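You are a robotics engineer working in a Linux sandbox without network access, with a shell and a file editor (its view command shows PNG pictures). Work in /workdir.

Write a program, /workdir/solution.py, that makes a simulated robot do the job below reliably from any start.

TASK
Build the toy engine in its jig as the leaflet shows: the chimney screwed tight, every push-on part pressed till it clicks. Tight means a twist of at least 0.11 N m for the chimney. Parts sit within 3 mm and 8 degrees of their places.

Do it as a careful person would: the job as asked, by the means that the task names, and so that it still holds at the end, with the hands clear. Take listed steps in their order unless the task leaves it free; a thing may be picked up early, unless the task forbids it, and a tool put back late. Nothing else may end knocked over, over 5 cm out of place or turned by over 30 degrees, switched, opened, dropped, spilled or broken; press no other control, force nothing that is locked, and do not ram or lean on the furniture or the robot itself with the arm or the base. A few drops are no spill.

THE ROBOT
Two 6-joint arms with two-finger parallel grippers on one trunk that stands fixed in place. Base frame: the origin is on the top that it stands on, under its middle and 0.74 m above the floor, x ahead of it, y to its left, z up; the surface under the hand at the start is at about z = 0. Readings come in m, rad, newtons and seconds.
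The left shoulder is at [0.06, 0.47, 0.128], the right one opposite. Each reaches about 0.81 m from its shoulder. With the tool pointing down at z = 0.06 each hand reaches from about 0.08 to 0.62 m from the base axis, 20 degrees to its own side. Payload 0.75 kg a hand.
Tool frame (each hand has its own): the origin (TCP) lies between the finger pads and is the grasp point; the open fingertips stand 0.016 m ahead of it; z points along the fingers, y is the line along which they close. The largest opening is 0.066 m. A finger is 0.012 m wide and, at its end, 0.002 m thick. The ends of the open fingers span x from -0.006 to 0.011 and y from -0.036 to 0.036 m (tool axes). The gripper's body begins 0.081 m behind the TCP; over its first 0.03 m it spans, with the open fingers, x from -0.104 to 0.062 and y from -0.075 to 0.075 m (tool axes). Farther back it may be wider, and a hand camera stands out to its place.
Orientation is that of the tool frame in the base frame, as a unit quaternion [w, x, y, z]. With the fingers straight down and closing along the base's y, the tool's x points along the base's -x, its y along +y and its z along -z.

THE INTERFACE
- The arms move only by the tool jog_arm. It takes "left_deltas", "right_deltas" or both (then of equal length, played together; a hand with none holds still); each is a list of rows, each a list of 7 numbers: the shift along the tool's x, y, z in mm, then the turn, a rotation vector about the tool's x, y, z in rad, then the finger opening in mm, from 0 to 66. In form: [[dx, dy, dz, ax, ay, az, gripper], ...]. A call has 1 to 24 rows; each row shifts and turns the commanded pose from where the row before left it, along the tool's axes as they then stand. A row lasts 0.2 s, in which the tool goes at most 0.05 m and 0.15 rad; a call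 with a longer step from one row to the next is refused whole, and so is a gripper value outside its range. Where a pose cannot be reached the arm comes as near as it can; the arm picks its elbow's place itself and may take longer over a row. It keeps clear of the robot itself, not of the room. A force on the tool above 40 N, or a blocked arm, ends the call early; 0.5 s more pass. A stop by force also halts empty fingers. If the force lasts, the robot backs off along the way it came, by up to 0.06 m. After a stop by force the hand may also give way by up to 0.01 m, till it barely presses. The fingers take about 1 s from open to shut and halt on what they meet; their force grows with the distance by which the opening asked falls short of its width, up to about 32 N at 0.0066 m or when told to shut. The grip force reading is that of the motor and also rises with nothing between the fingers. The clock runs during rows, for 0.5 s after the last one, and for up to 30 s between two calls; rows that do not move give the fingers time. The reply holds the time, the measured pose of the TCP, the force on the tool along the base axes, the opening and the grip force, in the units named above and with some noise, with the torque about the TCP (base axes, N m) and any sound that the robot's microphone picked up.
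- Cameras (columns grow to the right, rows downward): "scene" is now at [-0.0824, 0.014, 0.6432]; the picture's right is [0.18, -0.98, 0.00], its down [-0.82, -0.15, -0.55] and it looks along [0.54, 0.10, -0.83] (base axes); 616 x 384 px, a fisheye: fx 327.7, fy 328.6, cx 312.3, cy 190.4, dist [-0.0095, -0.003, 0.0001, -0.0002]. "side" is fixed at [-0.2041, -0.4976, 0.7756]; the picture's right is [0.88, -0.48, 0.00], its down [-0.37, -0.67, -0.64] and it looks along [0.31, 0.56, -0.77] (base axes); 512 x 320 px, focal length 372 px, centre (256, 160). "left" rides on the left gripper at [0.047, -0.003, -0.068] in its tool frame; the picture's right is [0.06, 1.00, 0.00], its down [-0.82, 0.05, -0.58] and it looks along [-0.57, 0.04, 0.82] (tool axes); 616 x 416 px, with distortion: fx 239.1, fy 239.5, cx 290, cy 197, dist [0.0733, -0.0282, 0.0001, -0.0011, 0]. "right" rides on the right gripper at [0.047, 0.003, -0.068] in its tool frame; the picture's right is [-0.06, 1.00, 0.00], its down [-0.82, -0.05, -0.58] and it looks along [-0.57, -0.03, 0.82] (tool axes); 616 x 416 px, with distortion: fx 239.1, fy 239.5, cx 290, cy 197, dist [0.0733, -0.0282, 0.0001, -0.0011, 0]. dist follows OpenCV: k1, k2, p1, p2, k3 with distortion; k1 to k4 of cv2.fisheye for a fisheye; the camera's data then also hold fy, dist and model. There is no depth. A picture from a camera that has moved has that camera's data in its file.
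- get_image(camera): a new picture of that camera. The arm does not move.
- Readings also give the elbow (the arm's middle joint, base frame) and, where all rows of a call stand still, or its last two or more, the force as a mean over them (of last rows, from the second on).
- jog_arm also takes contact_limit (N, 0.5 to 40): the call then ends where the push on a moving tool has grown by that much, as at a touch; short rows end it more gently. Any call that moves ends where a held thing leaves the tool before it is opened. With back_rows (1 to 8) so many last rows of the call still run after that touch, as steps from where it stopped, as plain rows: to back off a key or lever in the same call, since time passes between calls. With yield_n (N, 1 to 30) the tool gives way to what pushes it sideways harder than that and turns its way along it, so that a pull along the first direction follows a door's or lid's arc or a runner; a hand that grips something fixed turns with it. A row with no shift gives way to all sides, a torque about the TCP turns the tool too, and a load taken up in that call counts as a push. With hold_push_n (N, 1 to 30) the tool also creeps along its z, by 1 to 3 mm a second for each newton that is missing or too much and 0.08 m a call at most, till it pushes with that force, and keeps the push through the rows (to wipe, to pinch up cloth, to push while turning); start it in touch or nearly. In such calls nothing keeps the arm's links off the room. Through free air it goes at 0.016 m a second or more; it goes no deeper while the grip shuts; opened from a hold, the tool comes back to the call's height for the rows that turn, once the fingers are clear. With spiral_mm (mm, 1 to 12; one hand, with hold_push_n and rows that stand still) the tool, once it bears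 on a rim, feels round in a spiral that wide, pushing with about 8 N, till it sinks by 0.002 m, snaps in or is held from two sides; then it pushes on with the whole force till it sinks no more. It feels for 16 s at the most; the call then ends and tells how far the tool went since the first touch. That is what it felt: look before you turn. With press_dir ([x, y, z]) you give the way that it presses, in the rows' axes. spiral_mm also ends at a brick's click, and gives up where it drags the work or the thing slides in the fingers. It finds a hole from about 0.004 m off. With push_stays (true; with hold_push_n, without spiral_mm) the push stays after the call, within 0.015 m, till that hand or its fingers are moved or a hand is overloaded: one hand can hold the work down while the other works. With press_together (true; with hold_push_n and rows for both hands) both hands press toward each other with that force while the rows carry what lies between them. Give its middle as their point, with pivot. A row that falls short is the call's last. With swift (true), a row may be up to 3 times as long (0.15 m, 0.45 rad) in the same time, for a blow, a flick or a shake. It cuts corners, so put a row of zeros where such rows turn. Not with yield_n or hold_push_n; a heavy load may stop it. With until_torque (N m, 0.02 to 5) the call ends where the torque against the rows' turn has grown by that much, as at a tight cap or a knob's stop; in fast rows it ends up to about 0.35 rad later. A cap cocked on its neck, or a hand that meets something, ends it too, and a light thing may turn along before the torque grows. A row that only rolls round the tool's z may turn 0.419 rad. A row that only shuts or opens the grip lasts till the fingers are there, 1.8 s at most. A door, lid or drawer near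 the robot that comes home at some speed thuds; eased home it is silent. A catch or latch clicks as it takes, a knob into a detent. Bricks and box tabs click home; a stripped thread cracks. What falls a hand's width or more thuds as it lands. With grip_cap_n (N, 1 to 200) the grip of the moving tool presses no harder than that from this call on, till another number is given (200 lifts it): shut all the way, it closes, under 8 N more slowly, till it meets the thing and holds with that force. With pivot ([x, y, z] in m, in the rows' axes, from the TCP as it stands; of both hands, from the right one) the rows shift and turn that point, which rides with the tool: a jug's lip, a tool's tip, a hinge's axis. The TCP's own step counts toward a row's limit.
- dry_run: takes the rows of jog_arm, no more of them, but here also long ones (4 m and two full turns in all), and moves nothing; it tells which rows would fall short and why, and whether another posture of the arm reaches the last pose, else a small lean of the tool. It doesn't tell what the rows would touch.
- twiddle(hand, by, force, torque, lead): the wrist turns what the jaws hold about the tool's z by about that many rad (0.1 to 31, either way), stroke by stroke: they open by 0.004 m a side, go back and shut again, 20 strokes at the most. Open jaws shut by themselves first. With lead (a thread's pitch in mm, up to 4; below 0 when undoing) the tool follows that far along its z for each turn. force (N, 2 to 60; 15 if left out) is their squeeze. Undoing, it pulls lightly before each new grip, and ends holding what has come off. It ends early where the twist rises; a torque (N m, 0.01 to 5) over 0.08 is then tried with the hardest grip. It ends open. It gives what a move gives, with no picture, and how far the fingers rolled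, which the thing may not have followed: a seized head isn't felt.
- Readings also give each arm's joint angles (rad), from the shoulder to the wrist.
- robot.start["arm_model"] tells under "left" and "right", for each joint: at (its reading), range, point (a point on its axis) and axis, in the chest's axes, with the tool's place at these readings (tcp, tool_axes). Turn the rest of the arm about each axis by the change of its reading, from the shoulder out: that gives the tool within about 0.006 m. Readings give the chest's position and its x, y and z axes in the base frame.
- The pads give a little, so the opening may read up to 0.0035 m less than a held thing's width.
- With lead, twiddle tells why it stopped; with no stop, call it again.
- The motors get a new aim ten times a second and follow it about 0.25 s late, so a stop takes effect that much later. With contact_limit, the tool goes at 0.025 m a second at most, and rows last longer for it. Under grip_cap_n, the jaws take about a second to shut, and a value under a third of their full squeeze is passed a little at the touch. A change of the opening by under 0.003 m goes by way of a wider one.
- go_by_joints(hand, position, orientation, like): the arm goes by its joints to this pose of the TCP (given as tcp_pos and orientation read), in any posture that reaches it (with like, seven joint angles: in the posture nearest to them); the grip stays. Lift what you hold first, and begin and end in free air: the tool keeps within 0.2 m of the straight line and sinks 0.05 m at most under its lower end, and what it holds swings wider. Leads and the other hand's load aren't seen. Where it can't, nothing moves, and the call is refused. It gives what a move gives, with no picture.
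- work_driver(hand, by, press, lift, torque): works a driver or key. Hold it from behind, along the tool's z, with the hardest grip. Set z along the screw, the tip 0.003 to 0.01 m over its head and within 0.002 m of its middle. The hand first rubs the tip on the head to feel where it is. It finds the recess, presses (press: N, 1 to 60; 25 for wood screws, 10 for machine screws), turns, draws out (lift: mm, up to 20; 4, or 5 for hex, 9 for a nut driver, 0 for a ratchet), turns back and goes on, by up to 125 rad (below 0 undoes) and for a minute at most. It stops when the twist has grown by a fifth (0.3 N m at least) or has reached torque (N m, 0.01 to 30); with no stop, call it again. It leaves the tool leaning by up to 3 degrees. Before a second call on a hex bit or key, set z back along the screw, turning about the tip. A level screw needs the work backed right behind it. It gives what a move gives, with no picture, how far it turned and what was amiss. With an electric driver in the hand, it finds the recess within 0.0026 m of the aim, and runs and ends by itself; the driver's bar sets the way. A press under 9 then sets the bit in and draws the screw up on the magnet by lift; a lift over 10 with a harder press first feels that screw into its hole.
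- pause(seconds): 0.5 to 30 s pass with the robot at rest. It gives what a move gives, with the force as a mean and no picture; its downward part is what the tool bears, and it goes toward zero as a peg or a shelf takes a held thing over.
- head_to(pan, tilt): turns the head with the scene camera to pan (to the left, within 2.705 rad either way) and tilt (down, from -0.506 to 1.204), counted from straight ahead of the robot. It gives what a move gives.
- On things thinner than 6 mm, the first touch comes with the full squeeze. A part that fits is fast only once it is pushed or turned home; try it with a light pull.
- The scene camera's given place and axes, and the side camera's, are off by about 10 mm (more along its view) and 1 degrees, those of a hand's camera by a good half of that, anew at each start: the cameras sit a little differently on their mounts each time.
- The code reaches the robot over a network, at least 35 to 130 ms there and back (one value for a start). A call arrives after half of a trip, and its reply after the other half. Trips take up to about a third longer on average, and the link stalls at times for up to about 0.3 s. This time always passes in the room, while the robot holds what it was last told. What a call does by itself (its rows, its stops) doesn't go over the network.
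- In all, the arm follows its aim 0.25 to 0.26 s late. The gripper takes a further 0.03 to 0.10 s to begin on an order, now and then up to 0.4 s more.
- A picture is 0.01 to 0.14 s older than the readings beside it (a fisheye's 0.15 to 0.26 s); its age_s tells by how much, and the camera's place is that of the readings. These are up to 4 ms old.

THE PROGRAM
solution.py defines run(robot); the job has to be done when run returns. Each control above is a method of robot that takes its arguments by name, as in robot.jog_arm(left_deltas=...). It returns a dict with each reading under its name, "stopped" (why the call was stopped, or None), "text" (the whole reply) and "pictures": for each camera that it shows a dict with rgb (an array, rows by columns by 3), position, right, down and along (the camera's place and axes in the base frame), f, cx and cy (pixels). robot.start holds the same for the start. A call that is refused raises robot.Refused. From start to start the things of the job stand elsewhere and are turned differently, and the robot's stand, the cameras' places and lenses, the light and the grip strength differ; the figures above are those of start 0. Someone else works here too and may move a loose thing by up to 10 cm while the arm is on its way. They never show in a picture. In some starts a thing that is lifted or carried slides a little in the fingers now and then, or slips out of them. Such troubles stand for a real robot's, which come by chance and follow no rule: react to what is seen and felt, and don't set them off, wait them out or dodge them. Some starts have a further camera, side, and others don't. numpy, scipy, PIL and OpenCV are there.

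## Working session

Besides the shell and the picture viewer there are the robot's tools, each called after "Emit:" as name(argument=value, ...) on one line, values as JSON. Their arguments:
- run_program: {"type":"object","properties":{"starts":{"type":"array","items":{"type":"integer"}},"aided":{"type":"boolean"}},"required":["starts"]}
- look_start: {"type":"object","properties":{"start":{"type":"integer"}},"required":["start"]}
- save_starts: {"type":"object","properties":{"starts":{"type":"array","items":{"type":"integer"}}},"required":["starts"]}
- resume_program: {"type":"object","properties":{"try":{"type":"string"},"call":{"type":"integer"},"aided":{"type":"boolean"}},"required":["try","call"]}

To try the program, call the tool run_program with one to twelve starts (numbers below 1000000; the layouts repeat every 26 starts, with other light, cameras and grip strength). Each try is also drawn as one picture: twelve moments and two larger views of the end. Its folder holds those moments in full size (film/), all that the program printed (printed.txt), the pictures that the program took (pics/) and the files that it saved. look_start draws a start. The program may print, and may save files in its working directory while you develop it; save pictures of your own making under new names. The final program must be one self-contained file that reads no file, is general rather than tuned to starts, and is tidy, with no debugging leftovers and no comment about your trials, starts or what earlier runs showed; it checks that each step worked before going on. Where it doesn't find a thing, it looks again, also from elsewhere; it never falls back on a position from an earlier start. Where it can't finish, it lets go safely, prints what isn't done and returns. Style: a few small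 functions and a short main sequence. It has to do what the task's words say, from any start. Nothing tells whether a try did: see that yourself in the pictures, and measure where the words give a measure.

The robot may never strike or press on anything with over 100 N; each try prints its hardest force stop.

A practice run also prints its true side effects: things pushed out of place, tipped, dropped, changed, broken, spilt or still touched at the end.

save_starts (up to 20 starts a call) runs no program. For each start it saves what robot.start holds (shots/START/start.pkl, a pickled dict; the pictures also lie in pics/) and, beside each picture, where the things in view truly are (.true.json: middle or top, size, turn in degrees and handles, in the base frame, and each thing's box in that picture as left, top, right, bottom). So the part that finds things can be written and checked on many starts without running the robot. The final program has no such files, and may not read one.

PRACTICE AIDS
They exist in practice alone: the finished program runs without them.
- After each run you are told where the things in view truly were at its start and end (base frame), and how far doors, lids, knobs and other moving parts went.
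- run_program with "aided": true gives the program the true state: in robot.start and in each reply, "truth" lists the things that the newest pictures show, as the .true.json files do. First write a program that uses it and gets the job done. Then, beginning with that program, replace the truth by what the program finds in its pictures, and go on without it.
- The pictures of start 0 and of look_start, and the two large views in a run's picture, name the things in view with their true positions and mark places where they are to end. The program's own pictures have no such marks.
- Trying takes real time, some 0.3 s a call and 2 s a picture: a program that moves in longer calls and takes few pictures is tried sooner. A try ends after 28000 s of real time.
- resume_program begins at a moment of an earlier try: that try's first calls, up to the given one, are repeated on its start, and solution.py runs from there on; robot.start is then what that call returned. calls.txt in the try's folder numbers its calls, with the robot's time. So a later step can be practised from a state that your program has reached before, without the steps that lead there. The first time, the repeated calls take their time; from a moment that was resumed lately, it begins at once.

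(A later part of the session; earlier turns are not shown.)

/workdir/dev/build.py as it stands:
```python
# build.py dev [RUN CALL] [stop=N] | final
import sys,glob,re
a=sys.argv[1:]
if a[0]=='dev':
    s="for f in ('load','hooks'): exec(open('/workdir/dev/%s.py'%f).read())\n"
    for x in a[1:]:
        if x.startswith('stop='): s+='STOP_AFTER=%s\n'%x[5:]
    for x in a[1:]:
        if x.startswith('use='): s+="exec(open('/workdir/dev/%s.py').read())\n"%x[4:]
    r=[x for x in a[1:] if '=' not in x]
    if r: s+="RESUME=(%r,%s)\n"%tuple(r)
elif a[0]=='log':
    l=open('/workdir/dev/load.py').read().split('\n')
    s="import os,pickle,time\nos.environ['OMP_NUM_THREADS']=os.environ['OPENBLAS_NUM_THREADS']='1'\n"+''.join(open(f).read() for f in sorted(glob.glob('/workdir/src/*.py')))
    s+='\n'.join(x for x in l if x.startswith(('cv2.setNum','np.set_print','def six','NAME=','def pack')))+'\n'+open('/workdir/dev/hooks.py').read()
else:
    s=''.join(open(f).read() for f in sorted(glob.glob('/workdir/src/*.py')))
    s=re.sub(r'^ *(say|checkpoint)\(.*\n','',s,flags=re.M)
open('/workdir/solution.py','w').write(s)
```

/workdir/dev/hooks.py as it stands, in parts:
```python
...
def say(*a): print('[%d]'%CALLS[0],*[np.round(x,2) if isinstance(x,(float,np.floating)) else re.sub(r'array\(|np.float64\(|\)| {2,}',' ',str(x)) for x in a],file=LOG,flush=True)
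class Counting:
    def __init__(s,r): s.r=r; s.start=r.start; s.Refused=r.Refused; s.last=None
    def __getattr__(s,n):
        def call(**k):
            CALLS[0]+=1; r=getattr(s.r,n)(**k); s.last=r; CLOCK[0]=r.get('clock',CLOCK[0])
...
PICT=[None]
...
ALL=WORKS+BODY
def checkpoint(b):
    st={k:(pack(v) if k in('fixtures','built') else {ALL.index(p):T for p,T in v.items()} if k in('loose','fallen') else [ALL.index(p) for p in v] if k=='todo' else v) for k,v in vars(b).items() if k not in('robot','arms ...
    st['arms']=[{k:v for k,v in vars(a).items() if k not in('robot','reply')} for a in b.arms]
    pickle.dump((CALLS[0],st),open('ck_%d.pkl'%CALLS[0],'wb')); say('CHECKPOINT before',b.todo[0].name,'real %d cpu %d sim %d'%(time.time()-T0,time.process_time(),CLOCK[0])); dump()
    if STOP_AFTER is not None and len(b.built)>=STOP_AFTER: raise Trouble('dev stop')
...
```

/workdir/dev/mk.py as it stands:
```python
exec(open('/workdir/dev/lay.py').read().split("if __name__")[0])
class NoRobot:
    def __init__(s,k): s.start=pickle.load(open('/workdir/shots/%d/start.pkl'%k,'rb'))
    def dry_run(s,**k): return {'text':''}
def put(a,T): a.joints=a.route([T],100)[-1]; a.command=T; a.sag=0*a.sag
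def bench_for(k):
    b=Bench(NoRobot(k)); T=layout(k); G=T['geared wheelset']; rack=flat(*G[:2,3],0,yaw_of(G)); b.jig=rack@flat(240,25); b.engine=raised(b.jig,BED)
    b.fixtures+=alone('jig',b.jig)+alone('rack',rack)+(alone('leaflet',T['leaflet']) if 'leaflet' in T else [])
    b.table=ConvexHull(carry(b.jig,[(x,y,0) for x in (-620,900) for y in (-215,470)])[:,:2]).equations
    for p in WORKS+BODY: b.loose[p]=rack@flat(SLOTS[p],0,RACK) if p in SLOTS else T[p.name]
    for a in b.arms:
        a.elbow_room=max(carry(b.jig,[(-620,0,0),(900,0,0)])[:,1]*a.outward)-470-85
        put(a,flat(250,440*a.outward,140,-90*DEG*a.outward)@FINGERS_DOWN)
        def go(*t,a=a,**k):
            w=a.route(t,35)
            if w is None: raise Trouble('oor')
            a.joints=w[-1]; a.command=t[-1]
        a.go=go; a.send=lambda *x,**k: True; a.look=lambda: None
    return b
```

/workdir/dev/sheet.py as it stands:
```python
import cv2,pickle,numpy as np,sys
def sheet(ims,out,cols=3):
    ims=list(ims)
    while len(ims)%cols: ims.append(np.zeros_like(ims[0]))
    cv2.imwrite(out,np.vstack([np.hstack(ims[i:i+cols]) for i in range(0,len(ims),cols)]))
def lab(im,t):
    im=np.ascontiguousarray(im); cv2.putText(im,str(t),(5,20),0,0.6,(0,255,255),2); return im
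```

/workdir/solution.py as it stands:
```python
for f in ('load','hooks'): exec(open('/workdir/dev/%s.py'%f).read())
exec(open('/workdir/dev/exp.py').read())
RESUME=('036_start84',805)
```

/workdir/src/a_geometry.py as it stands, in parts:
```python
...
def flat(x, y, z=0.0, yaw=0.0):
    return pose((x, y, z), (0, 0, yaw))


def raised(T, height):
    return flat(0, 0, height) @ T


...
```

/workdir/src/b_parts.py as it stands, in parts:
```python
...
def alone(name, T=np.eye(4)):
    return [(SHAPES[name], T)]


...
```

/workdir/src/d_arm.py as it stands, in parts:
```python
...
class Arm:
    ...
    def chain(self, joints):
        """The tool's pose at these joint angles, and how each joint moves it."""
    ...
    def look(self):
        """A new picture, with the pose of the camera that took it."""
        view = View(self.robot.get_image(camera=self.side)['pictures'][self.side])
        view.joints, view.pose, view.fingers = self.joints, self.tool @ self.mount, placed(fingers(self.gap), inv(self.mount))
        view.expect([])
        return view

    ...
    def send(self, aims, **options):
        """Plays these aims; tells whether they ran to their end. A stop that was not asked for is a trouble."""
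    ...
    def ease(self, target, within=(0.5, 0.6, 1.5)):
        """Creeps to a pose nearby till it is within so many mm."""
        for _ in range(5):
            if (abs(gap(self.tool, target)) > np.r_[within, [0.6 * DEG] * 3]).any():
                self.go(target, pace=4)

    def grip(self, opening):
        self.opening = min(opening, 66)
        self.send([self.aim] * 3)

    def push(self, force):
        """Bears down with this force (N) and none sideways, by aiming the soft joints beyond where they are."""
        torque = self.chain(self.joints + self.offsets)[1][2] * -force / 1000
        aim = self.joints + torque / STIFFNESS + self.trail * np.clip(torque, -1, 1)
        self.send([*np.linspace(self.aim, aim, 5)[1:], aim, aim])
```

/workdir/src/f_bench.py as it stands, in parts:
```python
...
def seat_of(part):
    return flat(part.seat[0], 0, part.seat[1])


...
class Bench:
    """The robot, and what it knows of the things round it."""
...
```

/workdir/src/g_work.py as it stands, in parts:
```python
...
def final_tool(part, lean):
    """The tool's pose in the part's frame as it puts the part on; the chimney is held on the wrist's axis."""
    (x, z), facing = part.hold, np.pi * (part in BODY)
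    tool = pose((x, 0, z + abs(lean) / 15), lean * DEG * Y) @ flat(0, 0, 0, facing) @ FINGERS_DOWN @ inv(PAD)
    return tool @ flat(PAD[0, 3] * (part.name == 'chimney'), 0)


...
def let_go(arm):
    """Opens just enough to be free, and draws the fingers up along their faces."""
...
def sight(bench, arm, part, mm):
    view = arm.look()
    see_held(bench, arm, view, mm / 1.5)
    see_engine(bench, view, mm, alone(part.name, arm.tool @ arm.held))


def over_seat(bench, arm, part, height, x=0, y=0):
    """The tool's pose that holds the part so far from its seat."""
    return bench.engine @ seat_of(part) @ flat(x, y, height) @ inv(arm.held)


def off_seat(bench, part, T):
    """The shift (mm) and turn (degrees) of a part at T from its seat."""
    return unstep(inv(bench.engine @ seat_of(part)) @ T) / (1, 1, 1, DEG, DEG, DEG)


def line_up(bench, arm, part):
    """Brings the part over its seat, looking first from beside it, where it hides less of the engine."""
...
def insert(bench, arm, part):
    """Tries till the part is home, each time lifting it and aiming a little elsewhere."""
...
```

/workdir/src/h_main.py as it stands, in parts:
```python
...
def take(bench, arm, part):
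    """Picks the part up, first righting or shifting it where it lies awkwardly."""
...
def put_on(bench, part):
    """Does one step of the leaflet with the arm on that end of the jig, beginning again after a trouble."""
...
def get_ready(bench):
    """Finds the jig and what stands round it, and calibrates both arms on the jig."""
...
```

```bash
cd /workdir; cat dev/hooks.py; cat dev/load.py; cat dev/plan1.py; ls runs/036_start102; grep -n -E "elbow|grasp" runs/036_start102/log.txt | head -20 | cut -c1-200; tail -8 runs/036_start102/calls.txt | cut -c1-400
```

```text
# dev-only: logging, overlays, checkpoints
import re
LOG=open('log.txt','a'); CALLS=[0]; PICS=[]; T0=time.time(); RESUME=None; CLOCK=[0]; STOP_AFTER=None
def say(*a): print('[%d]'%CALLS[0],*[np.round(x,2) if isinstance(x,(float,np.floating)) else re.sub(r'array\(|np.float64\(|\)| {2,}',' ',str(x)) for x in a],file=LOG,flush=True)
class Counting:
    def __init__(s,r): s.r=r; s.start=r.start; s.Refused=r.Refused; s.last=None
    def __getattr__(s,n):
        def call(**k):
            CALLS[0]+=1; r=getattr(s.r,n)(**k); s.last=r; CLOCK[0]=r.get('clock',CLOCK[0])
            extra=[l for l in r.get('text','').split('\n') if l.strip() and not re.match(r"(clock|(left|right)_(tcp_pos|orientation|wrist_force|mean force|torque|finger_gap|gripper_force|joint angles|elbow)|chest|head pan|(left|right) joints allow|truth|truly)",l)] if n!='get_image' else []
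            extra=[l[:170] for l in extra if not l.startswith(('stops so far','hardest press'))]
            if extra and (n!='dry_run' or 'short' in r['text']): say('  >>',n,extra)
            if n=='get_image' and 'truth' in r: PICT[0]=r['truth']
            return r
        return call
PICT=[None]
_View=View.__init__; _Fit=Fit.__init__
def _vinit(s,p):
    _View(s,p); s.rec=dict(call=CALLS[0],pic={**p,'rgb':cv2.imencode('.png',p['rgb'])[1]},fits=[],truth=PICT[0]); PICS.append(s.rec)
def _finit(s,view,group,guess,doubt,others=(),*a,**k):
    _Fit(s,view,group,guess,doubt,others,*a,**k); view.rec.update(pose=view.pose,fingers=pack(view.fingers))
    view.rec['fits'].append(dict(group=pack(group),guess=guess,doubt=doubt,others=pack(others),pose=s.pose,quality=s.quality,pixels=getattr(getattr(s,'edges',0),'pixels',None),hits=getattr(s,'hits',None)))
View.__init__=_vinit; Fit.__init__=_finit
def dump():
    with open('views.pkl','ab') as f: pickle.dump(PICS,f)
    PICS.clear()
ALL=WORKS+BODY
def checkpoint(b):
    st={k:(pack(v) if k in('fixtures','built') else {ALL.index(p):T for p,T in v.items()} if k in('loose','fallen') else [ALL.index(p) for p in v] if k=='todo' else v) for k,v in vars(b).items() if k not in('robot','arms')}
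    st['arms']=[{k:v for k,v in vars(a).items() if k not in('robot','reply')} for a in b.arms]
    pickle.dump((CALLS[0],st),open('ck_%d.pkl'%CALLS[0],'wb')); say('CHECKPOINT before',b.todo[0].name,'real %d cpu %d sim %d'%(time.time()-T0,time.process_time(),CLOCK[0])); dump()
    if STOP_AFTER is not None and len(b.built)>=STOP_AFTER: raise Trouble('dev stop')
def restore(b,robot,path):
    CALLS[0],st=pickle.load(open(glob.glob('/workdir/runs/%s*/ck_%d.pkl'%path)[0],'rb')); b.robot=robot; b.arms=[]
    for d in st.pop('arms'): a=Arm.__new__(Arm); vars(a).update(d); a.robot=robot; b.arms.append(a)
    for k,v in st.items(): setattr(b,k,unpack(v) if k in('fixtures','built') else {ALL[p]:T for p,T in v.items()} if k in('loose','fallen') else [ALL[p] for p in v] if k=='todo' else v)
_run=run
def run(robot):
    global get_ready
    robot=Counting(robot)
    if RESUME: Bench.__init__=lambda b,r: restore(b,r,RESUME); get_ready=lambda b: None
    try: _run(robot)
    finally: say('END real %d cpu %d sim %d mem %d'%(time.time()-T0,time.process_time(),CLOCK[0],__import__('resource').getrusage(0).ru_maxrss/1000)); dump()
# loads the sources as one namespace
import sys,pickle,json,os,glob,time
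os.environ["OMP_NUM_THREADS"]="1";os.environ["OPENBLAS_NUM_THREADS"]="1"
sys.path[:0]=['/workdir/dev']
def say(*a): pass
for _f in sorted(glob.glob('/workdir/src/*.py')): exec(compile(open(_f).read(),_f,'exec'))
cv2.setNumThreads(1)
np.set_printoptions(precision=2,suppress=True,linewidth=200)
from sheet import sheet,lab
TRUE={'engine chassis':'chassis','geared wheelset':'geared wheelset','plain wheelset':'wheelset','engine motor':'motor','ballast weight':'weight','green boiler':'boiler','green cell':'cell','red footplate':'footplate','chimney':'chimney','yellow dome':'dome','headlamp':'headlamp','blue cab':'cab','cab roof':'roof','coal bunker':'bunker','engine leaflet':'leaflet'}
def truth_poses(tr):
    out={}
    for t in (tr['things'] if isinstance(tr,dict) else tr):
        n=TRUE.get(t['name'])
        if n:
            c=np.array(t['centre'])*1000; T=flat(c[0],c[1],c[2] if 'wheel' in n else c[2]-t['size'][2]*500,t['yaw']*DEG)
            out[n]=T@flat(6.5,0) if n=='chassis' else T
    return out
def overlay(view,edges_list,s=2,crop=None,gamma=1):
    im=(255*(view.rgb.clip(0,255)/255)**gamma).astype(np.uint8)[:,:,::-1]
    im=cv2.resize(im,None,fx=s,fy=s,interpolation=cv2.INTER_CUBIC)
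    for e in edges_list:
        if len(e.points)==0: continue
        off,cl=e.match(1.0)
        for p,o,c in zip(e.pixels,off,cl):
            col=(0,255,0) if abs(o)<.8 and c>.3 else (255,0,255)
            q=((p+.5)*s-.5).round().astype(int); cv2.rectangle(im,tuple(q),tuple(q+(s>2.5)),col,-1)
    if crop is not None: x0,x1,y0,y1=(np.array(crop)*s).astype(int); im=im[y0:y1,x0:x1]
    return im
def six(T): u=unstep(T); return np.r_[u[:3],u[3:]/DEG].round(2)
class Fake:
    def __init__(s,start): s.start=start
    def get_image(s,camera): return {'pictures':{camera:s.pic}}
def replay(arm,e):
    arm.note(e['read']); arm.robot.pic=e['pic']; return arm.look()
NAME={id(v):k for k,v in SHAPES.items()}
def pack(g): return [(NAME.get(id(s),'?'),T) for s,T in g]
def unpack(g): return [(SHAPES[n],T) for n,T in g]
def views(run):
    V=[]; f=open(glob.glob('/workdir/runs/%s*/views.pkl'%run)[0],'rb')
    while f.peek(1): V+=pickle.load(f)
    for v in V: v['pic']['rgb']=cv2.imdecode(v['pic']['rgb'],1)
    return V
def view_of(r):
    v=View(r['pic']); v.pose=r.get('pose',v.pose); v.fingers=unpack(r.get('fingers',[])); return v
def wrap(angle): return (angle + np.pi) % (2 * np.pi) - np.pi
exec(open('/workdir/dev/mk.py').read())
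see_held=lambda *a: None
LAST=[]
def say(*a): LAST.append(a)
for k in map(int,sys.argv[1].split(',')):
    b=bench_for(k); o=[]; t=time.time()
    for p in list(b.todo):
        idle,a=sorted(b.arms,key=lambda arm:(arm.pivots[0]@b.jig[:3,0])*(1 if p in BODY else -1))
        try:
            for i in range(3):
                g=hover_over(b,a,p); m=LAST[-1][1]; a.go(g.part@g.tool); a.gap=g.width; a.opening=0; a.held=inv(g.tool); del b.loose[p]; a.go(raised(a.tool,30))
                if m<15: o.append('%s %s%d l%d'%(p.name[:5],'F' if g.final else 'x',m,tilt_of(g.part@g.tool@FINGERS_DOWN)/DEG))
                if g.final: break
                put_aside(b,a,p); o.append('>(%d,%d) %d'%(*b.loose[p][:2,3],LAST[-1][1]))
            b.travel(a,over_seat(b,a,p,p.hover+8,y=42*np.sign(b.jig[:2,1]@b.jig[:2,3]))); a.go(over_seat(b,a,p,0)); let_go(a)
        except Trouble as e: o.append('%s FAIL %s'%(p.name,e)); a.held=None; b.loose.pop(p,0)
        b.built+=alone(p.name,seat_of(p)); b.todo.remove(p)
    print(k,'%ds'%(time.time()-t),'; '.join(o),flush=True)
calls.txt
ck_117.pkl
ck_155.pkl
ck_194.pkl
ck_238.pkl
ck_281.pkl
ck_348.pkl
ck_416.pkl
ck_68.pkl
film
film.png
log.txt
pics
printed.txt
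solution.py
views.pkl
28:[62] elbow room 25.11
29:[62] elbow room 334.89
48:[68] grasp 4.2 True 40 [-0.96 0. 20.02 0. 10. 0. ] None
49:[68] grasp 2.83 True 40 [-3.7 0. 20. 0. -0. 0. ] None
50:[68] grasp -21.83 False 41.0 [ -8.8 -0.5 19. 0. -0. 180. ] None
51:[68] grasp -22.34 False 41.0 [-4.2 -0.5 19. -0. 0. -0. ] None
52:[68] grasp -26.06 False 41.0 [ -6.52 -0.5 20.3 23.49 -0. 178.46] None
53:[68] grasp -40.59 True 40 [ -6.51 0. 20.82 0. -10. 0. ] None
57:[80] grasp 2.85 True 40 [-0.96 0. 20.02 0. 10. 0. ] [ [-48., 235., 145.] ,  [-20., 200., 120.] ,  [ 8., 164., 95.] ,  [ 8., 164., 89.] ]
80:[118] grasp 24.38 True 57 [ 2.3 0. 6. 0. -0. 0. ] [ [111., -27., 96.] ,  [111., -23., 99.] ,  [ 88., 201., 101.] ,  [ 88., 201., 101.] ]
106:[156] grasp 23.12 True 57 [ 2.3 0. 6. 0. -0. 0. ] [ [111., 10., 95.] ,  [100., 124., 96.] ,  [ 88., 237., 98.] ,  [ 88., 237., 98.] ]
132:[195] grasp 24.99 True 57 [ 2.3 0. 6. 0. -0. 0. ] [ [111., -37., 94.] ,  [111., 157., 98.] ,  [ 88., 157., 102.] ,  [ 88., 157., 102.] ]
158:[239] grasp 24.96 True 19.5 [-6.7 0. 20.5 0. -0. 0. ] [ [110., -79., 97.] ,  [179., -32., 94.] ,  [248., 16., 90.] ,  [248., 16., 90.] ]
182:[282] grasp 22.79 True 22 [ -1.08 0. 29.93 0. -12. 0. ] [ [111., 34., 106.] ,  [188., 105., 102.] ,  [265., 177., 98.] ,  [265., 177., 98.] ]
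185:[285] grasp 22.93 True 22 [ -1.08 0. 29.93 0. -12. 0. ] [ [269., 177., 105.] ,  [270., 176., 102.] ,  [270., 175., 98.] ,  [270., 175., 98.] ]
196:[309] grasp 22.89 True 22 [ -1.08 0. 29.93 0. -12. 0. ] [ [271., 206., 73.] ,  [270., 188., 86.] ,  [268., 169., 98.] ,  [268., 169., 98.] ]
219:[349] grasp -6.0 False 14.0 [ 8.53 -0. 18.21 0. 30. 0. ] [ [112., -97., 109.] ,  [124., 49., 94.] ,  [121., 293., 79.] ,  [121., 293., 79.] ]
227:[371] grasp 22.99 True 14 [ 5.04 0. 19.52 0. 10. 0. ] [ [170., 242., 73.] ,  [171., 237., 81.] ,  [172., 233., 88.] ,  [172., 233., 88.] ]
409 626.3 s jog_arm
410 626.4 s get_image
411 627.7 s jog_arm
412 629.5 s jog_arm
413 631.5 s jog_arm
414 633.4 s jog_arm
415 634.8 s jog_arm
416 634.8 s get_image
```

```bash
cd /workdir; head -30 runs/037_start84/log.txt | cut -c1-220; wc -l runs/037_start84/calls.txt; head -3 runs/037_start84/calls.txt | cut -c1-300; grep -n -i "stop" runs/037_start84/calls.txt | cut -c1-300 | head
```

```text
[806]  >> dry_run ['right hand would fall short: row 2, 3, 4, 5 (row 2: joint 5, 6 at its end (1 is at the shoulder ; short by 0.02 m and 0.052 rad; another posture of the arm reaches the la']
[807]  >> dry_run ['right hand would fall short: row 3, 4 (row 3: joint 6 at its end (1 is at the shoulder ; short by 0.064 m and 0.175 rad; another posture of the arm reaches the last pose ']
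[808]  >> dry_run ['right hand would fall short: row 2, 3, 4, 5 (row 2: joint 6 at its end (1 is at the shoulder ; short by 0.021 m and 0.052 rad; another posture of the arm reaches the last']
[809]  >> dry_run ['right hand would fall short: row 2, 3, 4, 5 (row 2: joint 5, 6 at its end (1 is at the shoulder ; short by 0.019 m and 0.052 rad; another posture of the arm reaches the l']
[810]  >> dry_run ['right hand would fall short: row 2, 3, 4, 5 (row 2: joint 6 at its end (1 is at the shoulder ; short by 0.035 m and 0.07 rad; another posture of the arm reaches the last ']
[811]  >> dry_run ['right hand would fall short: row 2, 3, 4, 5 (row 2: joint 6 at its end (1 is at the shoulder ; short by 0.021 m and 0.052 rad; another posture of the arm reaches the last']
[811] grasp 24.29 True 55 [ -0.61 0. 20.05 9.42 0. 179.75] None
[812]  >> dry_run ['right hand would fall short: row 2, 3, 4, 5, 6, 7, 8, 9, 10, 11, 12, 13, 14 (row 2: joint 5, 6 at its end (1 is at the shoulder ; short by 0.007 m and 0.052 rad; another ']
[813]  >> dry_run ['right hand would fall short: row 2, 3, 4, 5, 6, 7, 8, 9, 10, 11, 12, 13, 14 (row 2: joint 5, 6 at its end (1 is at the shoulder ; short by 0.018 m and 0.105 rad; another ']
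[814]  >> dry_run ['right hand would fall short: row 2, 3, 4, 5, 6, 7, 8, 9, 10, 11, 12, 13, 14 (row 2: joint 6 at its end (1 is at the shoulder ; short by 0.018 m and 0.105 rad; another pos']
[815]  >> dry_run ['right hand would fall short: row 2, 3, 4, 5, 6, 7, 8, 9, 10, 11, 12, 13, 14 (row 2: joint 6 at its end (1 is at the shoulder ; short by 0.018 m and 0.105 rad; another pos']
[816]  >> dry_run ['right hand would fall short: row 2, 3, 4, 5, 6, 7, 8, 9, 10, 11, 12, 13, 14 (row 2: joint 6 at its end (1 is at the shoulder ; short by 0.018 m and 0.105 rad; another pos']
[817]  >> dry_run ['right hand would fall short: row 2, 3, 4, 5, 6, 7, 8, 9, 10, 11, 12, 13, 14 (row 2: joint 5, 6 at its end (1 is at the shoulder ; short by 0.018 m and 0.105 rad; another ']
[817] grasp 22.54 True 55 [ -0.61 0. 20.05 9.42 0. 179.75] None
[818]  >> dry_run ['right hand would fall short: row 2, 3, 4, 5, 6, 7, 8 (row 2: joint 5, 6 at its end (1 is at the shoulder ; short by 0.026 m and 0.07 rad; another posture of the arm reach']
[819]  >> dry_run ['right hand would fall short: row 2, 3, 4, 5, 6, 7, 8 (row 2: joint 5, 6 at its end (1 is at the shoulder ; short by 0.025 m and 0.07 rad; another posture of the arm reach']
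[820]  >> dry_run ['right hand would fall short: row 2, 3, 4 (row 2: joint 6 at its end (1 is at the shoulder ; short by 0.008 m and 0.017 rad; another posture of the arm reaches the last po']
[821]  >> dry_run ['right hand would fall short: row 2, 3, 4, 5, 6, 7 (row 2: joint 5, 6 at its end (1 is at the shoulder ; short by 0.023 m and 0.052 rad; another posture of the arm reaches']
[822]  >> dry_run ['right hand would fall short: row 1, 2, 4, 5, 6 (row 1: joint 5 at its end (1 is at the shoulder ; short by 0.037 m and 0.017 rad; another posture of the arm reaches the l']
[823]  >> dry_run ['right hand would fall short: row 2, 3, 4, 5, 6, 7, 8 (row 2: joint 5, 6 at its end (1 is at the shoulder ; short by 0.026 m and 0.07 rad; another posture of the arm reach']
[823] grasp 22.29 True 55 [ 2.2 0. 20.58 25.05 0. 178.25] None
[824]  >> dry_run ['right hand would fall short: row 2, 3, 4, 5, 6, 7, 8, 9, 10, 11, 12, 13, 14 (row 2: joint 5, 6 at its end (1 is at the shoulder ; short by 0.016 m and 0.105 rad; another ']
[825]  >> dry_run ['right hand would fall short: row 2, 3, 4, 5, 6, 7, 8, 9, 10, 11, 12, 13, 14 (row 2: joint 5, 6 at its end (1 is at the shoulder ; short by 0.016 m and 0.105 rad; another ']
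[826]  >> dry_run ['right hand would fall short: row 2, 3, 4, 5, 6, 7, 8, 9, 10, 11, 12, 13, 14 (row 2: joint 5, 6 at its end (1 is at the shoulder ; short by 0.005 m and 0.052 rad; another ']
[827]  >> dry_run ['right hand would fall short: row 2, 3, 4, 5, 6, 7, 8, 9, 10, 11, 12, 13, 14 (row 2: joint 5, 6 at its end (1 is at the shoulder ; short by 0.017 m and 0.105 rad; another ']
[828]  >> dry_run ['right hand would fall short: row 2, 3, 4, 5, 6, 7, 8, 9, 10, 11, 12, 13, 14 (row 2: joint 5, 6 at its end (1 is at the shoulder ; short by 0.017 m and 0.105 rad; another ']
[829]  >> dry_run ['right hand would fall short: row 2, 3, 4, 5, 6, 7, 8, 9, 10, 11, 12, 13, 14 (row 2: joint 5, 6 at its end (1 is at the shoulder ; short by 0.016 m and 0.105 rad; another ']
[829] grasp 20.54 True 55 [ 2.2 0. 20.58 25.05 0. 178.25] None
[829] grasp 0.0 False 42.0 [ -0. -2.3 19. 0. -0. -90. ] None
[830]  >> dry_run ['right hand would fall short: row 2, 3, 4, 5, 6, 7, 8, 9, 10 (row 2: joint 6 at its end (1 is at the shoulder ; short by 0.057 m and 0.122 rad; another posture of the arm ']
1475 runs/037_start84/calls.txt
1 4.5 s jog_arm
2 9.4 s jog_arm
3 10.5 s head_to
```

View /workdir/runs/037_start84/film.png

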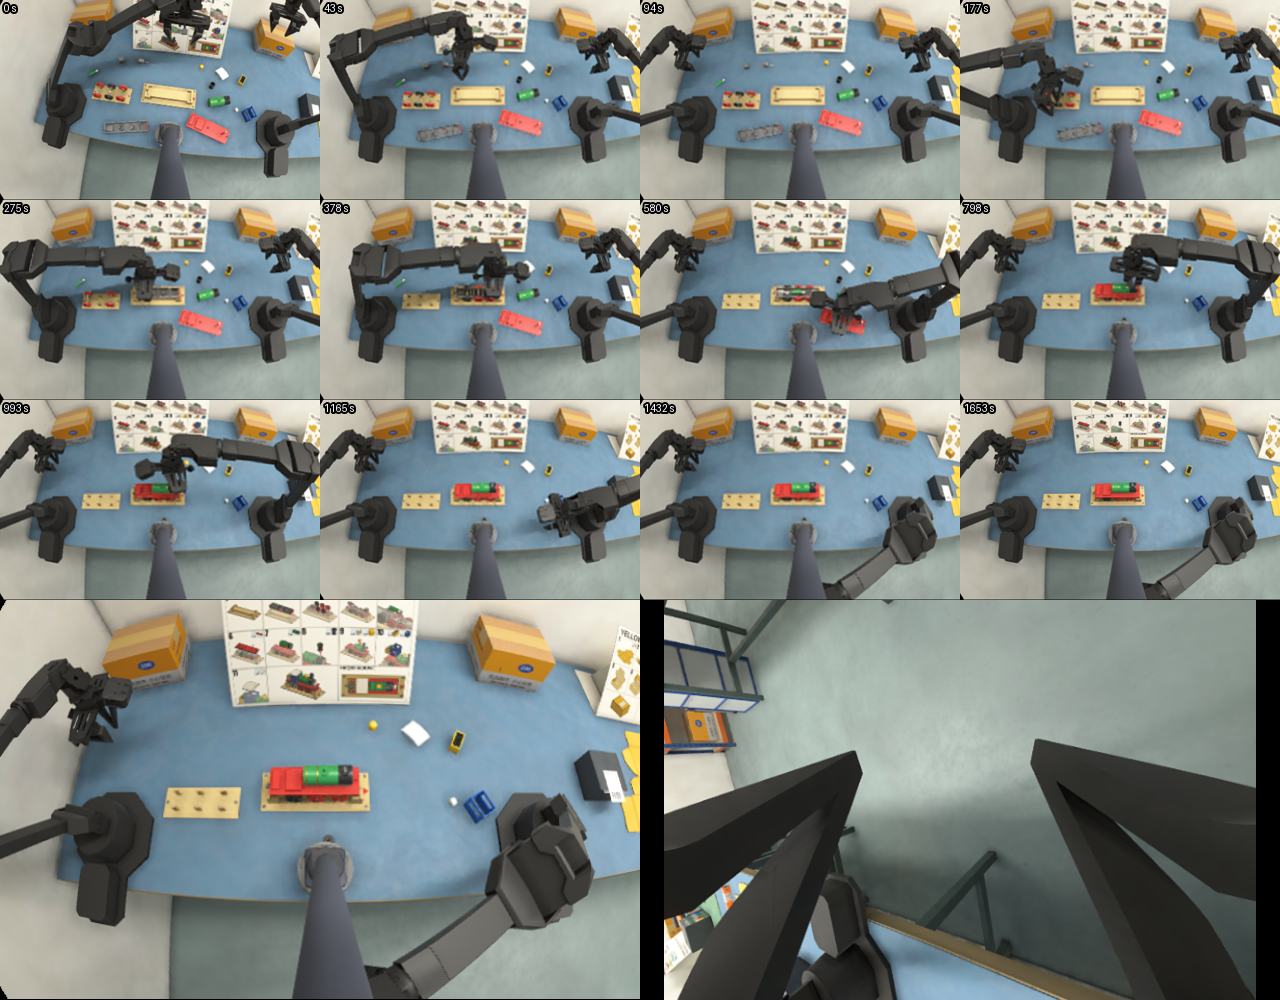

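```bash
cd /workdir; for s in 80 84 91 87 97; do echo == $s; awk '/CHECKPOINT before cab/{p=1} p' runs/036_start$s/log.txt | grep -E "CHECK|entry|down|push|heard|relaxed|SEAT|TROUBLE|gripped" | cut -c1-160; done
```

```text
== 80
[800] CHECKPOINT before cab real 2546 cpu 170 sim 1314
[809] gripped 49.0 [0.66 0.11 0.55]
[825] entry [-0.21 -0.3 5.53 0.01 -0.1 0.16]
[826] down 4.5 [-0.05 -0.11 3.98 -0.08 0.31 0.12]
[827] down 2 [ 0.8 -0.42 3.92 0. 0.07 0.11]
[828] push 4 [ 0.76 -0.6 1.51 -0.09 -0.01 0.13] [0.28, 3.17, 2.12]
[829]  >> jog_arm ['heard: snap']
[829] push 8 [ 0.21 -0.37 -0.19 -0. 0.07 0.14] [1.29, 5.87, 8.43]
[831] relaxed [-0.6 -0.24 -0.16 -0.19 -0.1 0.12] True
[837] SEAT cab 0.73 [-0.49 -0.22 -0.43 -0.45 -0.11 0.3 ]
[837] CHECKPOINT before roof real 2662 cpu 179 sim 1371
[849] gripped 53.7 [ 0.75 -0.65 -0.27]
[866] entry [ 0.42 -0.14 6.38 0.01 -0.29 0.07]
[867] down 4.5 [-0.72 -1.09 5.8 -0.31 -0.12 0.1 ]
[868] down 2 [ 0.28 -0.5 2.5 -0.32 -0.11 0.05]
[869]  >> jog_arm ['heard: snap, pop']
[869] push 4 [ 0.78 -0.13 0.82 -0.4 -0.36 0.15] [-1.63, -7.01, 3.56]
[870] push 8 [ 0.74 -0.2 0.72 -0.32 -0.28 0.15] [0.2, 2.17, 12.38]
[872] relaxed [ 0.31 -0.26 1.27 -0.28 0.56 0.15] True
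[878] SEAT roof 0.76 [ 0.02 -0.39 0.36 -0.16 0.62 0.21]
== 84
[761] CHECKPOINT before cab real 2011 cpu 194 sim 1212
[773] gripped 48.9 [-0.73 -0.17 -0.12]
[793] entry [ 0.39 0.42 7.42 0.08 0.01 -0.12]
[794] down 4.5 [-0.24 0.44 4.43 0.16 0.09 -0.1 ]
[795] down 2 [-1.01 0.12 2. 0. 0.09 0.08]
[796]  >> jog_arm ['heard: snap']
[796] push 4 [-0.69 -0.59 -0.69 0. -0.07 0.1 ] [0.03, 0.64, 5.45]
[797] push 8 [-0.39 -0.57 -0.78 0. -0.23 0.09] [0.79, 3.58, 15.88]
[799] relaxed [-0.97 0.11 -0.51 0.04 0.01 -0.05] True
[805] SEAT cab 0.6 [-0.76 -0.29 -0.18 -0.12 0.07 -0.18]
[805] CHECKPOINT before roof real 2170 cpu 204 sim 1280
[815] gripped 54.2 [ 0.55 0.56 -0.03]
[830] entry [ 0.25 0.26 7.74 0.04 0.11 -0.21]
[831] down 4.5 [-0.75 0.34 7.01 0.05 0.43 0.13]
[832] down 2 [-0.48 0.04 5.52 0.06 0.26 0.22]
[833]  >> jog_arm ['heard: pop']
[833] push 4 [ 1.56 -0.43 2.37 0.06 -0.38 0.23] [-1.26, -4.63, 0.93]
[834]  >> jog_arm ['heard: snap']
[834] push 8 [ 0.83 -0.61 0.97 0.14 -0.3 0.23] [-0.44, 0.07, 6.24]
[836] relaxed [ 0.31 -0.52 1.29 0.16 0.33 0.21] True
[842] SEAT roof 0.72 [-0.16 -0.36 2.37 -0.03 0.58 0.1 ]
== 91
[772] CHECKPOINT before cab real 2270 cpu 165 sim 1238
[786] gripped 48.7 [0.31 0.09 0.55]
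[808] entry [-2.65 0.03 8.93 -0.07 0.4 -0.12]
[809] down 4.5 [-0.16 -0.04 2.61 0. 0.16 -0.11]
[810] down 2 [-0.06 0.56 2.52 0.17 0.16 -0.12]
[811]  >> jog_arm ['heard: snap']
[811] push 4 [ 0.07 0.1 0.21 0.08 0.08 -0.11] [0.15, 1.71, 3.73]
[812] push 8 [-0.04 0.2 0.12 0.09 0.24 -0.11] [1.75, 7.72, 13.96]
[814] relaxed [-0.15 -0.01 0.3 -0.05 0.1 -0.08] True
[820] SEAT cab 0.74 [-0.31 -0.06 0.06 -0.45 0.14 0.08]
[820] CHECKPOINT before roof real 2435 cpu 174 sim 1309
[827] TROUBLE roof it has been moved [ 299.78 -201.13 42.46 -156.28 83.01 8.37] 65.7
[847] gripped 53.6 [-0.07 0.58 0.42]
[865] entry [ 0.6 -0.54 6.86 -0.18 -0.26 0.04]
[866] down 4.5 [-0.56 -0.13 5.39 -0.1 0.14 -0.04]
[867] down 2 [-0.81 -0.13 2.08 -0.11 -0.02 -0.11]
[868]  >> jog_arm ['heard: snap, pop']
[868] push 4 [-0.73 0.5 1.17 -0.03 -0.26 -0.04] [-1.4, -6.39, 5.46]
[869] push 8 [-0.67 0.63 1.08 0.05 -0.18 -0.04] [0.0, 0.1, 12.96]
[871] relaxed [-0.26 0.26 2.61 0.06 0.35 -0.07] True
[877] SEAT roof 0.81 [-0.22 0.11 2.58 0.03 0.57 -0.03]
== 87
[684] CHECKPOINT before cab real 1837 cpu 168 sim 1097
[694] gripped 48.8 [0.84 0.39 0.8 ]
[712] entry [ 0.62 0. 5.73 -0.07 -0.25 0.02]
[713] down 4.5 [ 0.27 0.43 4.44 0.01 -0.17 0.03]
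[714] down 2 [-0.46 0.31 3.56 0.17 -0. 0.04]
[715] push 4 [ 0.68 -0.5 0.84 -0. -0.16 -0.01] [0.83, 5.72, 5.39]
[716]  >> jog_arm ['heard: snap']
[716] push 8 [-0.2 -0.47 -0.03 0.24 0.09 0.08] [1.0, 6.05, 11.49]
[718] relaxed [-0.81 0.2 -0.58 0.23 -0.11 0.01] True
[724] SEAT cab 0.69 [-0.71 0. -0.86 -0.04 -0.12 0.08]
[724] CHECKPOINT before roof real 1942 cpu 178 sim 1157
[736] gripped 53.8 [ 0.42 -0.63 -0.23]
[755] entry [ 0.53 -0.22 6.25 -0.17 -0.15 0.14]
[756] down 4.5 [ 0.11 0.07 2.46 -0.1 -0.06 0.02]
[757] down 2 [ 0.21 0.17 2.46 -0.1 -0.06 0.02]
[758]  >> jog_arm ['heard: snap']
[758] push 4 [ 0.12 0.06 1.26 -0.1 -0.06 0.03] [-0.18, 0.42, 6.82]
[759] push 8 [ 0.1 0.02 1.2 0.06 -0.05 0.03] [0.28, 3.77, 13.07]
[761] relaxed [-0.12 0.36 1.42 0.06 0.46 -0.02] True
[767] SEAT roof 0.79 [-0.22 0.04 1.23 0.2 0.22 0.09]
== 97
[670] CHECKPOINT before cab real 1815 cpu 168 sim 1100
[679] gripped 48.7 [ 0.45 -0.42 -0.06]
[696] entry [ 0.51 0.43 7.08 0.07 -0.15 -0.11]
[697] down 4.5 [0.24 0.28 3.56 0.08 0.02 0.18]
[698] down 2 [ 0.22 -0.04 0.76 -0.01 0.09 -0.17]
[699]  >> jog_arm ['heard: snap']
[699] push 4 [-0.54 -0.08 -0.13 -0.09 0.18 -0.09] [0.89, 2.3, 8.16]
[700] push 8 [-0.58 -0.2 -0.16 -0. 0.26 -0.1 ] [0.99, 7.76, 15.26]
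[702] relaxed [-0.63 0.45 -0.41 -0.08 -0.11 -0.15] True
[708] SEAT cab 0.73 [-0.49 -0.08 -0.57 -0.3 -0.14 -0.01]
[708] CHECKPOINT before roof real 1914 cpu 177 sim 1158
[721] gripped 53.6 [ 0.09 -0.05 -0.23]
[740] entry [-0.09 0.13 7.33 -0.02 -0.09 -0.03]
[741] down 4.5 [-0.3 0.46 6.9 0.06 -0.01 -0.05]
[742] down 2 [-0.61 -0.04 4.21 -0.02 0.07 -0.07]
[743]  >> jog_arm ['heard: snap']
[743] push 4 [ 0.04 -0.38 1.44 -0.1 -0.01 -0.09] [-0.93, -5.59, 1.07]
[744] push 8 [ 0.04 -0.47 1.24 -0.1 -0.01 -0.09] [0.12, 4.1, 12.68]
[746] relaxed [ 0.82 0.1 2.17 -0.08 1.6 -0.09] True
[752] SEAT roof 0.7 [-0.28 0.19 0.76 -0.05 0.16 -0.12]
```

```bash
cd /workdir; grep -l "pop" runs/*/log.txt; for f in $(grep -l "pop" runs/*/log.txt); do echo == $f; grep -E "CHECKPOINT|pop" $f | grep -B1 pop | cut -c1-120; done
```

```text
runs/036_start80/log.txt
runs/036_start84/log.txt
runs/036_start91/log.txt
== runs/036_start80/log.txt
[620] CHECKPOINT before headlamp real 1717 cpu 146 sim 1055
[656]  >> jog_arm ['heard: pop, snap']
[744]  >> jog_arm ['heard: pop']
--
[837] CHECKPOINT before roof real 2662 cpu 179 sim 1371
[869]  >> jog_arm ['heard: snap, pop']
== runs/036_start84/log.txt
[805] CHECKPOINT before roof real 2170 cpu 204 sim 1280
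[833]  >> jog_arm ['heard: pop']
== runs/036_start91/log.txt
[820] CHECKPOINT before roof real 2435 cpu 174 sim 1309
[868]  >> jog_arm ['heard: snap, pop']
```

```bash
cd /workdir; cat > dev/exp.py <<'EOF'
# practice harness: chassis, footplate, cab, roof only; then measures what loosens the cab and what fastens it again
def F(arm): return np.array(arm.reply.get(arm.side+'_mean force') or arm.reply[arm.side+'_wrist_force'])
def heights(bench,arm,tag):
    v=arm.look()
    tr={t['name']:t for t in (PICT[0]['things'] if isinstance(PICT[0],dict) else PICT[0])}
    say('TRUE',tag,[(n,tr[n]['foot_top_z'],tr[n].get('tilt')) for n in('blue cab','cab roof','red footplate') if n in tr])
def tip_press(bench,arm,part,forces,x=0):
    arm.grip(0); T=bench.engine@seat_of(part)@flat(x,0,14.3-3.9)@final_tool(part,6)
    arm.go(raised(T,25),pace=8); arm.ease(raised(T,5),(1,1,1)); arm.go(raised(T,0),pace=3,free=False)
    for f in forces: arm.push(f); say('tip',f,gap(T,arm.tool)[:3],F(arm))
    arm.send([arm.joints]*2); arm.go(raised(T,40),pace=6,free=False); arm.grip(66)
def _run(robot):
    bench=Bench(robot); get_ready(bench)
    if not RESUME:
        for part in (ALL[0],ALL[7],ALL[13]):
            bench.todo.remove(part); bench.todo.insert(0,part); checkpoint(bench); put_on(bench,part); bench.built+=alone(part.name,seat_of(part)); bench.todo.remove(part)
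        part=ALL[14]; bench.todo.remove(part); bench.todo.insert(0,part); checkpoint(bench)
    part=ALL[14]; arm=bench.arms[1]; bench.engine=raised(bench.jig,BED)
    take(bench,arm,part); line_up(bench,arm,part)
    arm.ease(over_seat(bench, arm, part, part.entry + 3)); sight(bench, arm, part, 0.6); arm.ease(over_seat(bench, arm, part, part.entry))
    arm.go(over_seat(bench, arm, part, 5),pace=3,free=False); say('release at',off_seat(bench, part, arm.tool @ arm.held))
    let_go(arm); heights(bench,arm,'after release')
    tip_press(bench,arm,part,(3,6,9,12,16)); heights(bench,arm,'after tip')
    for d in (X,-X,Y,Z):
        T=bench.engine@seat_of(part)@final_tool(part,6); arm.go(raised(T,20)); arm.ease(T); arm.grip(0); arm.send([arm.joints]*3); say('F0',F(arm)); j0=arm.joints; T0_=arm.tool
        for f in np.arange(1,22,1.5):
            torque=arm.chain(j0+arm.offsets)[1][:3].T@(bench.engine[:3,:3]@d*f)/1000
            arm.send([j0+torque/STIFFNESS+arm.trail*np.clip(torque,-1,1)]*3); say('side',d,f,bench.engine[:3,:3].T@gap(T0_,arm.tool)[:3],F(arm))
            if 'pop' in arm.reply['text']: break
        arm.send([j0]*3); arm.push(4); say('push',F(arm)); arm.push(10); say('push',F(arm)); let_go(arm); heights(bench,arm,'after side')
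        tip_press(bench,arm,part,(5,10,15,20,25,30)); heights(bench,arm,'after tip')
EOF
python dev/build.py dev use=exp; cat solution.py
```

```text
for f in ('load','hooks'): exec(open('/workdir/dev/%s.py'%f).read())
exec(open('/workdir/dev/exp.py').read())
```

Emit:
run_program(starts=[1,3], aided=true)

```text
start 1: the program crashed; ended at 658 s after 409 calls; force stops 1, the hardest at 42 N; side effects: loco plate is still touched; picture: runs/038_start1/film.png
truly, at the start (base frame, m): engine chassis middle [0.047, 0.25, 0.012], turned -106.0 degrees; geared wheelset middle [0.14, 0.26, 0.026], turned -90.0 degrees; plain wheelset middle [0.14, 0.312, 0.026], turned -90.0 degrees; plain wheelset middle [0.14, 0.208, 0.026], turned -90.0 degrees; engine motor middle [0.258, 0.106, 0.008], turned -107.0 degrees; ballast weight middle [0.226, 0.245, 0.011], turned -91.0 degrees; green boiler middle [0.138, -0.153, 0.025], turned -100.0 degrees; green cell middle [0.214, 0.332, 0.007], turned -80.0 degrees; red footplate middle [0.05, -0.241, 0.035], turned -97.0 degrees; chimney middle [0.315, -0.065, 0.015], turned -67.0 degrees; yellow dome middle [0.268, -0.112, 0.009], turned -70.0 degrees; headlamp middle [0.137, -0.249, 0.009], turned -125.0 degrees; blue cab middle [0.209, -0.303, 0.022], turned -109.0 degrees; cab roof middle [0.366, -0.165, 0.007], turned -81.0 degrees; coal bunker middle [0.337, -0.237, 0.012], turned -123.0 degrees; engine leaflet middle [0.461, 0.136, 0.133], turned -95.0 degrees
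truly, at the end (base frame, m): engine chassis middle [0.165, 0.027, 0.034], turned -90.0 degrees; geared wheelset middle [0.14, 0.26, 0.026], turned -90.0 degrees; plain wheelset middle [0.14, 0.312, 0.026], turned -90.0 degrees; plain wheelset middle [0.14, 0.208, 0.026], turned -90.0 degrees; engine motor middle [0.258, 0.106, 0.008], turned -107.0 degrees; ballast weight middle [0.226, 0.245, 0.011], turned -91.0 degrees; green boiler middle [0.138, -0.153, 0.025], turned -100.0 degrees; green cell middle [0.214, 0.332, 0.007], turned -80.0 degrees; red footplate middle [0.165, 0.02, 0.072], turned -90.0 degrees; chimney middle [0.315, -0.065, 0.015], turned -67.0 degrees; yellow dome middle [0.268, -0.112, 0.009], turned -70.0 degrees; headlamp middle [0.137, -0.249, 0.009], turned -125.0 degrees; blue cab middle [0.232, 0.042, 0.029], turned -99.0 degrees; cab roof middle [0.255, 0.038, 0.028], turned -99.0 degrees; coal bunker middle [0.337, -0.237, 0.012], turned -123.0 degrees; small parts carton middle [0.545, 0.48, 0.065], turned -84.0 degrees
/workdir/src/c_vision.py:271: RuntimeWarning: invalid value encountered in cast
  columns, rows = (view.project(np.moveaxis(points, 0, -1)) + 0.5).astype(np.int32).T
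Traceback (most recent call last):
  File "<string>", line 42, in run
  File "<string>", line 31, in _run
  File "<string>", line 10, in tip_press
  File "/workdir/src/d_arm.py", line 164, in push
    self.send([*np.linspace(self.aim, aim, 5)[1:], aim, aim])
    ~~~~~~~~~^^^^^^^^^^^^^^^^^^^^^^^^^^^^^^^^^^^^^^^^^^^^^^^^
  File "/workdir/src/d_arm.py", line 95, in send
    raise Trouble(stop)
<run_path>.Trouble: stopped in row 5 (right hand): the force on the tool passed its limit at 42 N (the readings are from after the stop); the commanded pose is now the measured one

start 3: the program ran to its end; ended at 631 s after 411 calls; force stops 0; side effects: none; picture: runs/038_start3/film.png
truly, at the start (base frame, m): engine chassis middle [0.018, 0.154, 0.012], turned -105.0 degrees; geared wheelset middle [0.14, 0.26, 0.026], turned -90.0 degrees; plain wheelset middle [0.14, 0.312, 0.026], turned -90.0 degrees; plain wheelset middle [0.14, 0.208, 0.026], turned -90.0 degrees; engine motor middle [0.347, 0.053, 0.008], turned -77.0 degrees; ballast weight middle [0.318, 0.227, 0.011], turned -75.0 degrees; green boiler middle [0.172, -0.162, 0.025], turned -101.0 degrees; green cell middle [0.302, 0.293, 0.007], turned -65.0 degrees; red footplate middle [0.042, -0.268, 0.035], turned -100.0 degrees; chimney middle [0.106, -0.136, 0.015], turned -122.0 degrees; yellow dome middle [0.329, -0.077, 0.009], turned -85.0 degrees; headlamp middle [0.235, -0.167, 0.009], turned -114.0 degrees; blue cab middle [0.197, -0.333, 0.022], turned -106.0 degrees; cab roof middle [0.298, -0.154, 0.007], turned -93.0 degrees; coal bunker middle [0.277, -0.262, 0.012], turned -79.0 degrees; engine leaflet middle [0.506, 0.029, 0.133], turned -86.0 degrees
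truly, at the end (base frame, m): engine chassis middle [0.218, 0.029, 0.039], turned -96.0 degrees; geared wheelset middle [0.14, 0.26, 0.026], turned -90.0 degrees; plain wheelset middle [0.14, 0.312, 0.026], turned -90.0 degrees; plain wheelset middle [0.14, 0.208, 0.026], turned -90.0 degrees; engine motor middle [0.347, 0.053, 0.008], turned -77.0 degrees; ballast weight middle [0.318, 0.227, 0.011], turned -75.0 degrees; green boiler middle [0.172, -0.162, 0.025], turned -101.0 degrees; green cell middle [0.302, 0.293, 0.007], turned -65.0 degrees; red footplate middle [0.249, 0.018, 0.018], turned -96.0 degrees; chimney middle [0.106, -0.136, 0.015], turned -122.0 degrees; yellow dome middle [0.329, -0.077, 0.009], turned -85.0 degrees; headlamp middle [0.235, -0.167, 0.009], turned -114.0 degrees; blue cab middle [0.165, 0.039, 0.044], turned -89.0 degrees; cab roof middle [0.165, 0.039, 0.067], turned -89.0 degrees; coal bunker middle [0.277, -0.262, 0.012], turned -79.0 degrees; small parts carton middle [0.545, 0.48, 0.065], turned -84.0 degrees
/workdir/src/c_vision.py:271: RuntimeWarning: invalid value encountered in cast
  columns, rows = (view.project(np.moveaxis(points, 0, -1)) + 0.5).astype(np.int32).T
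```

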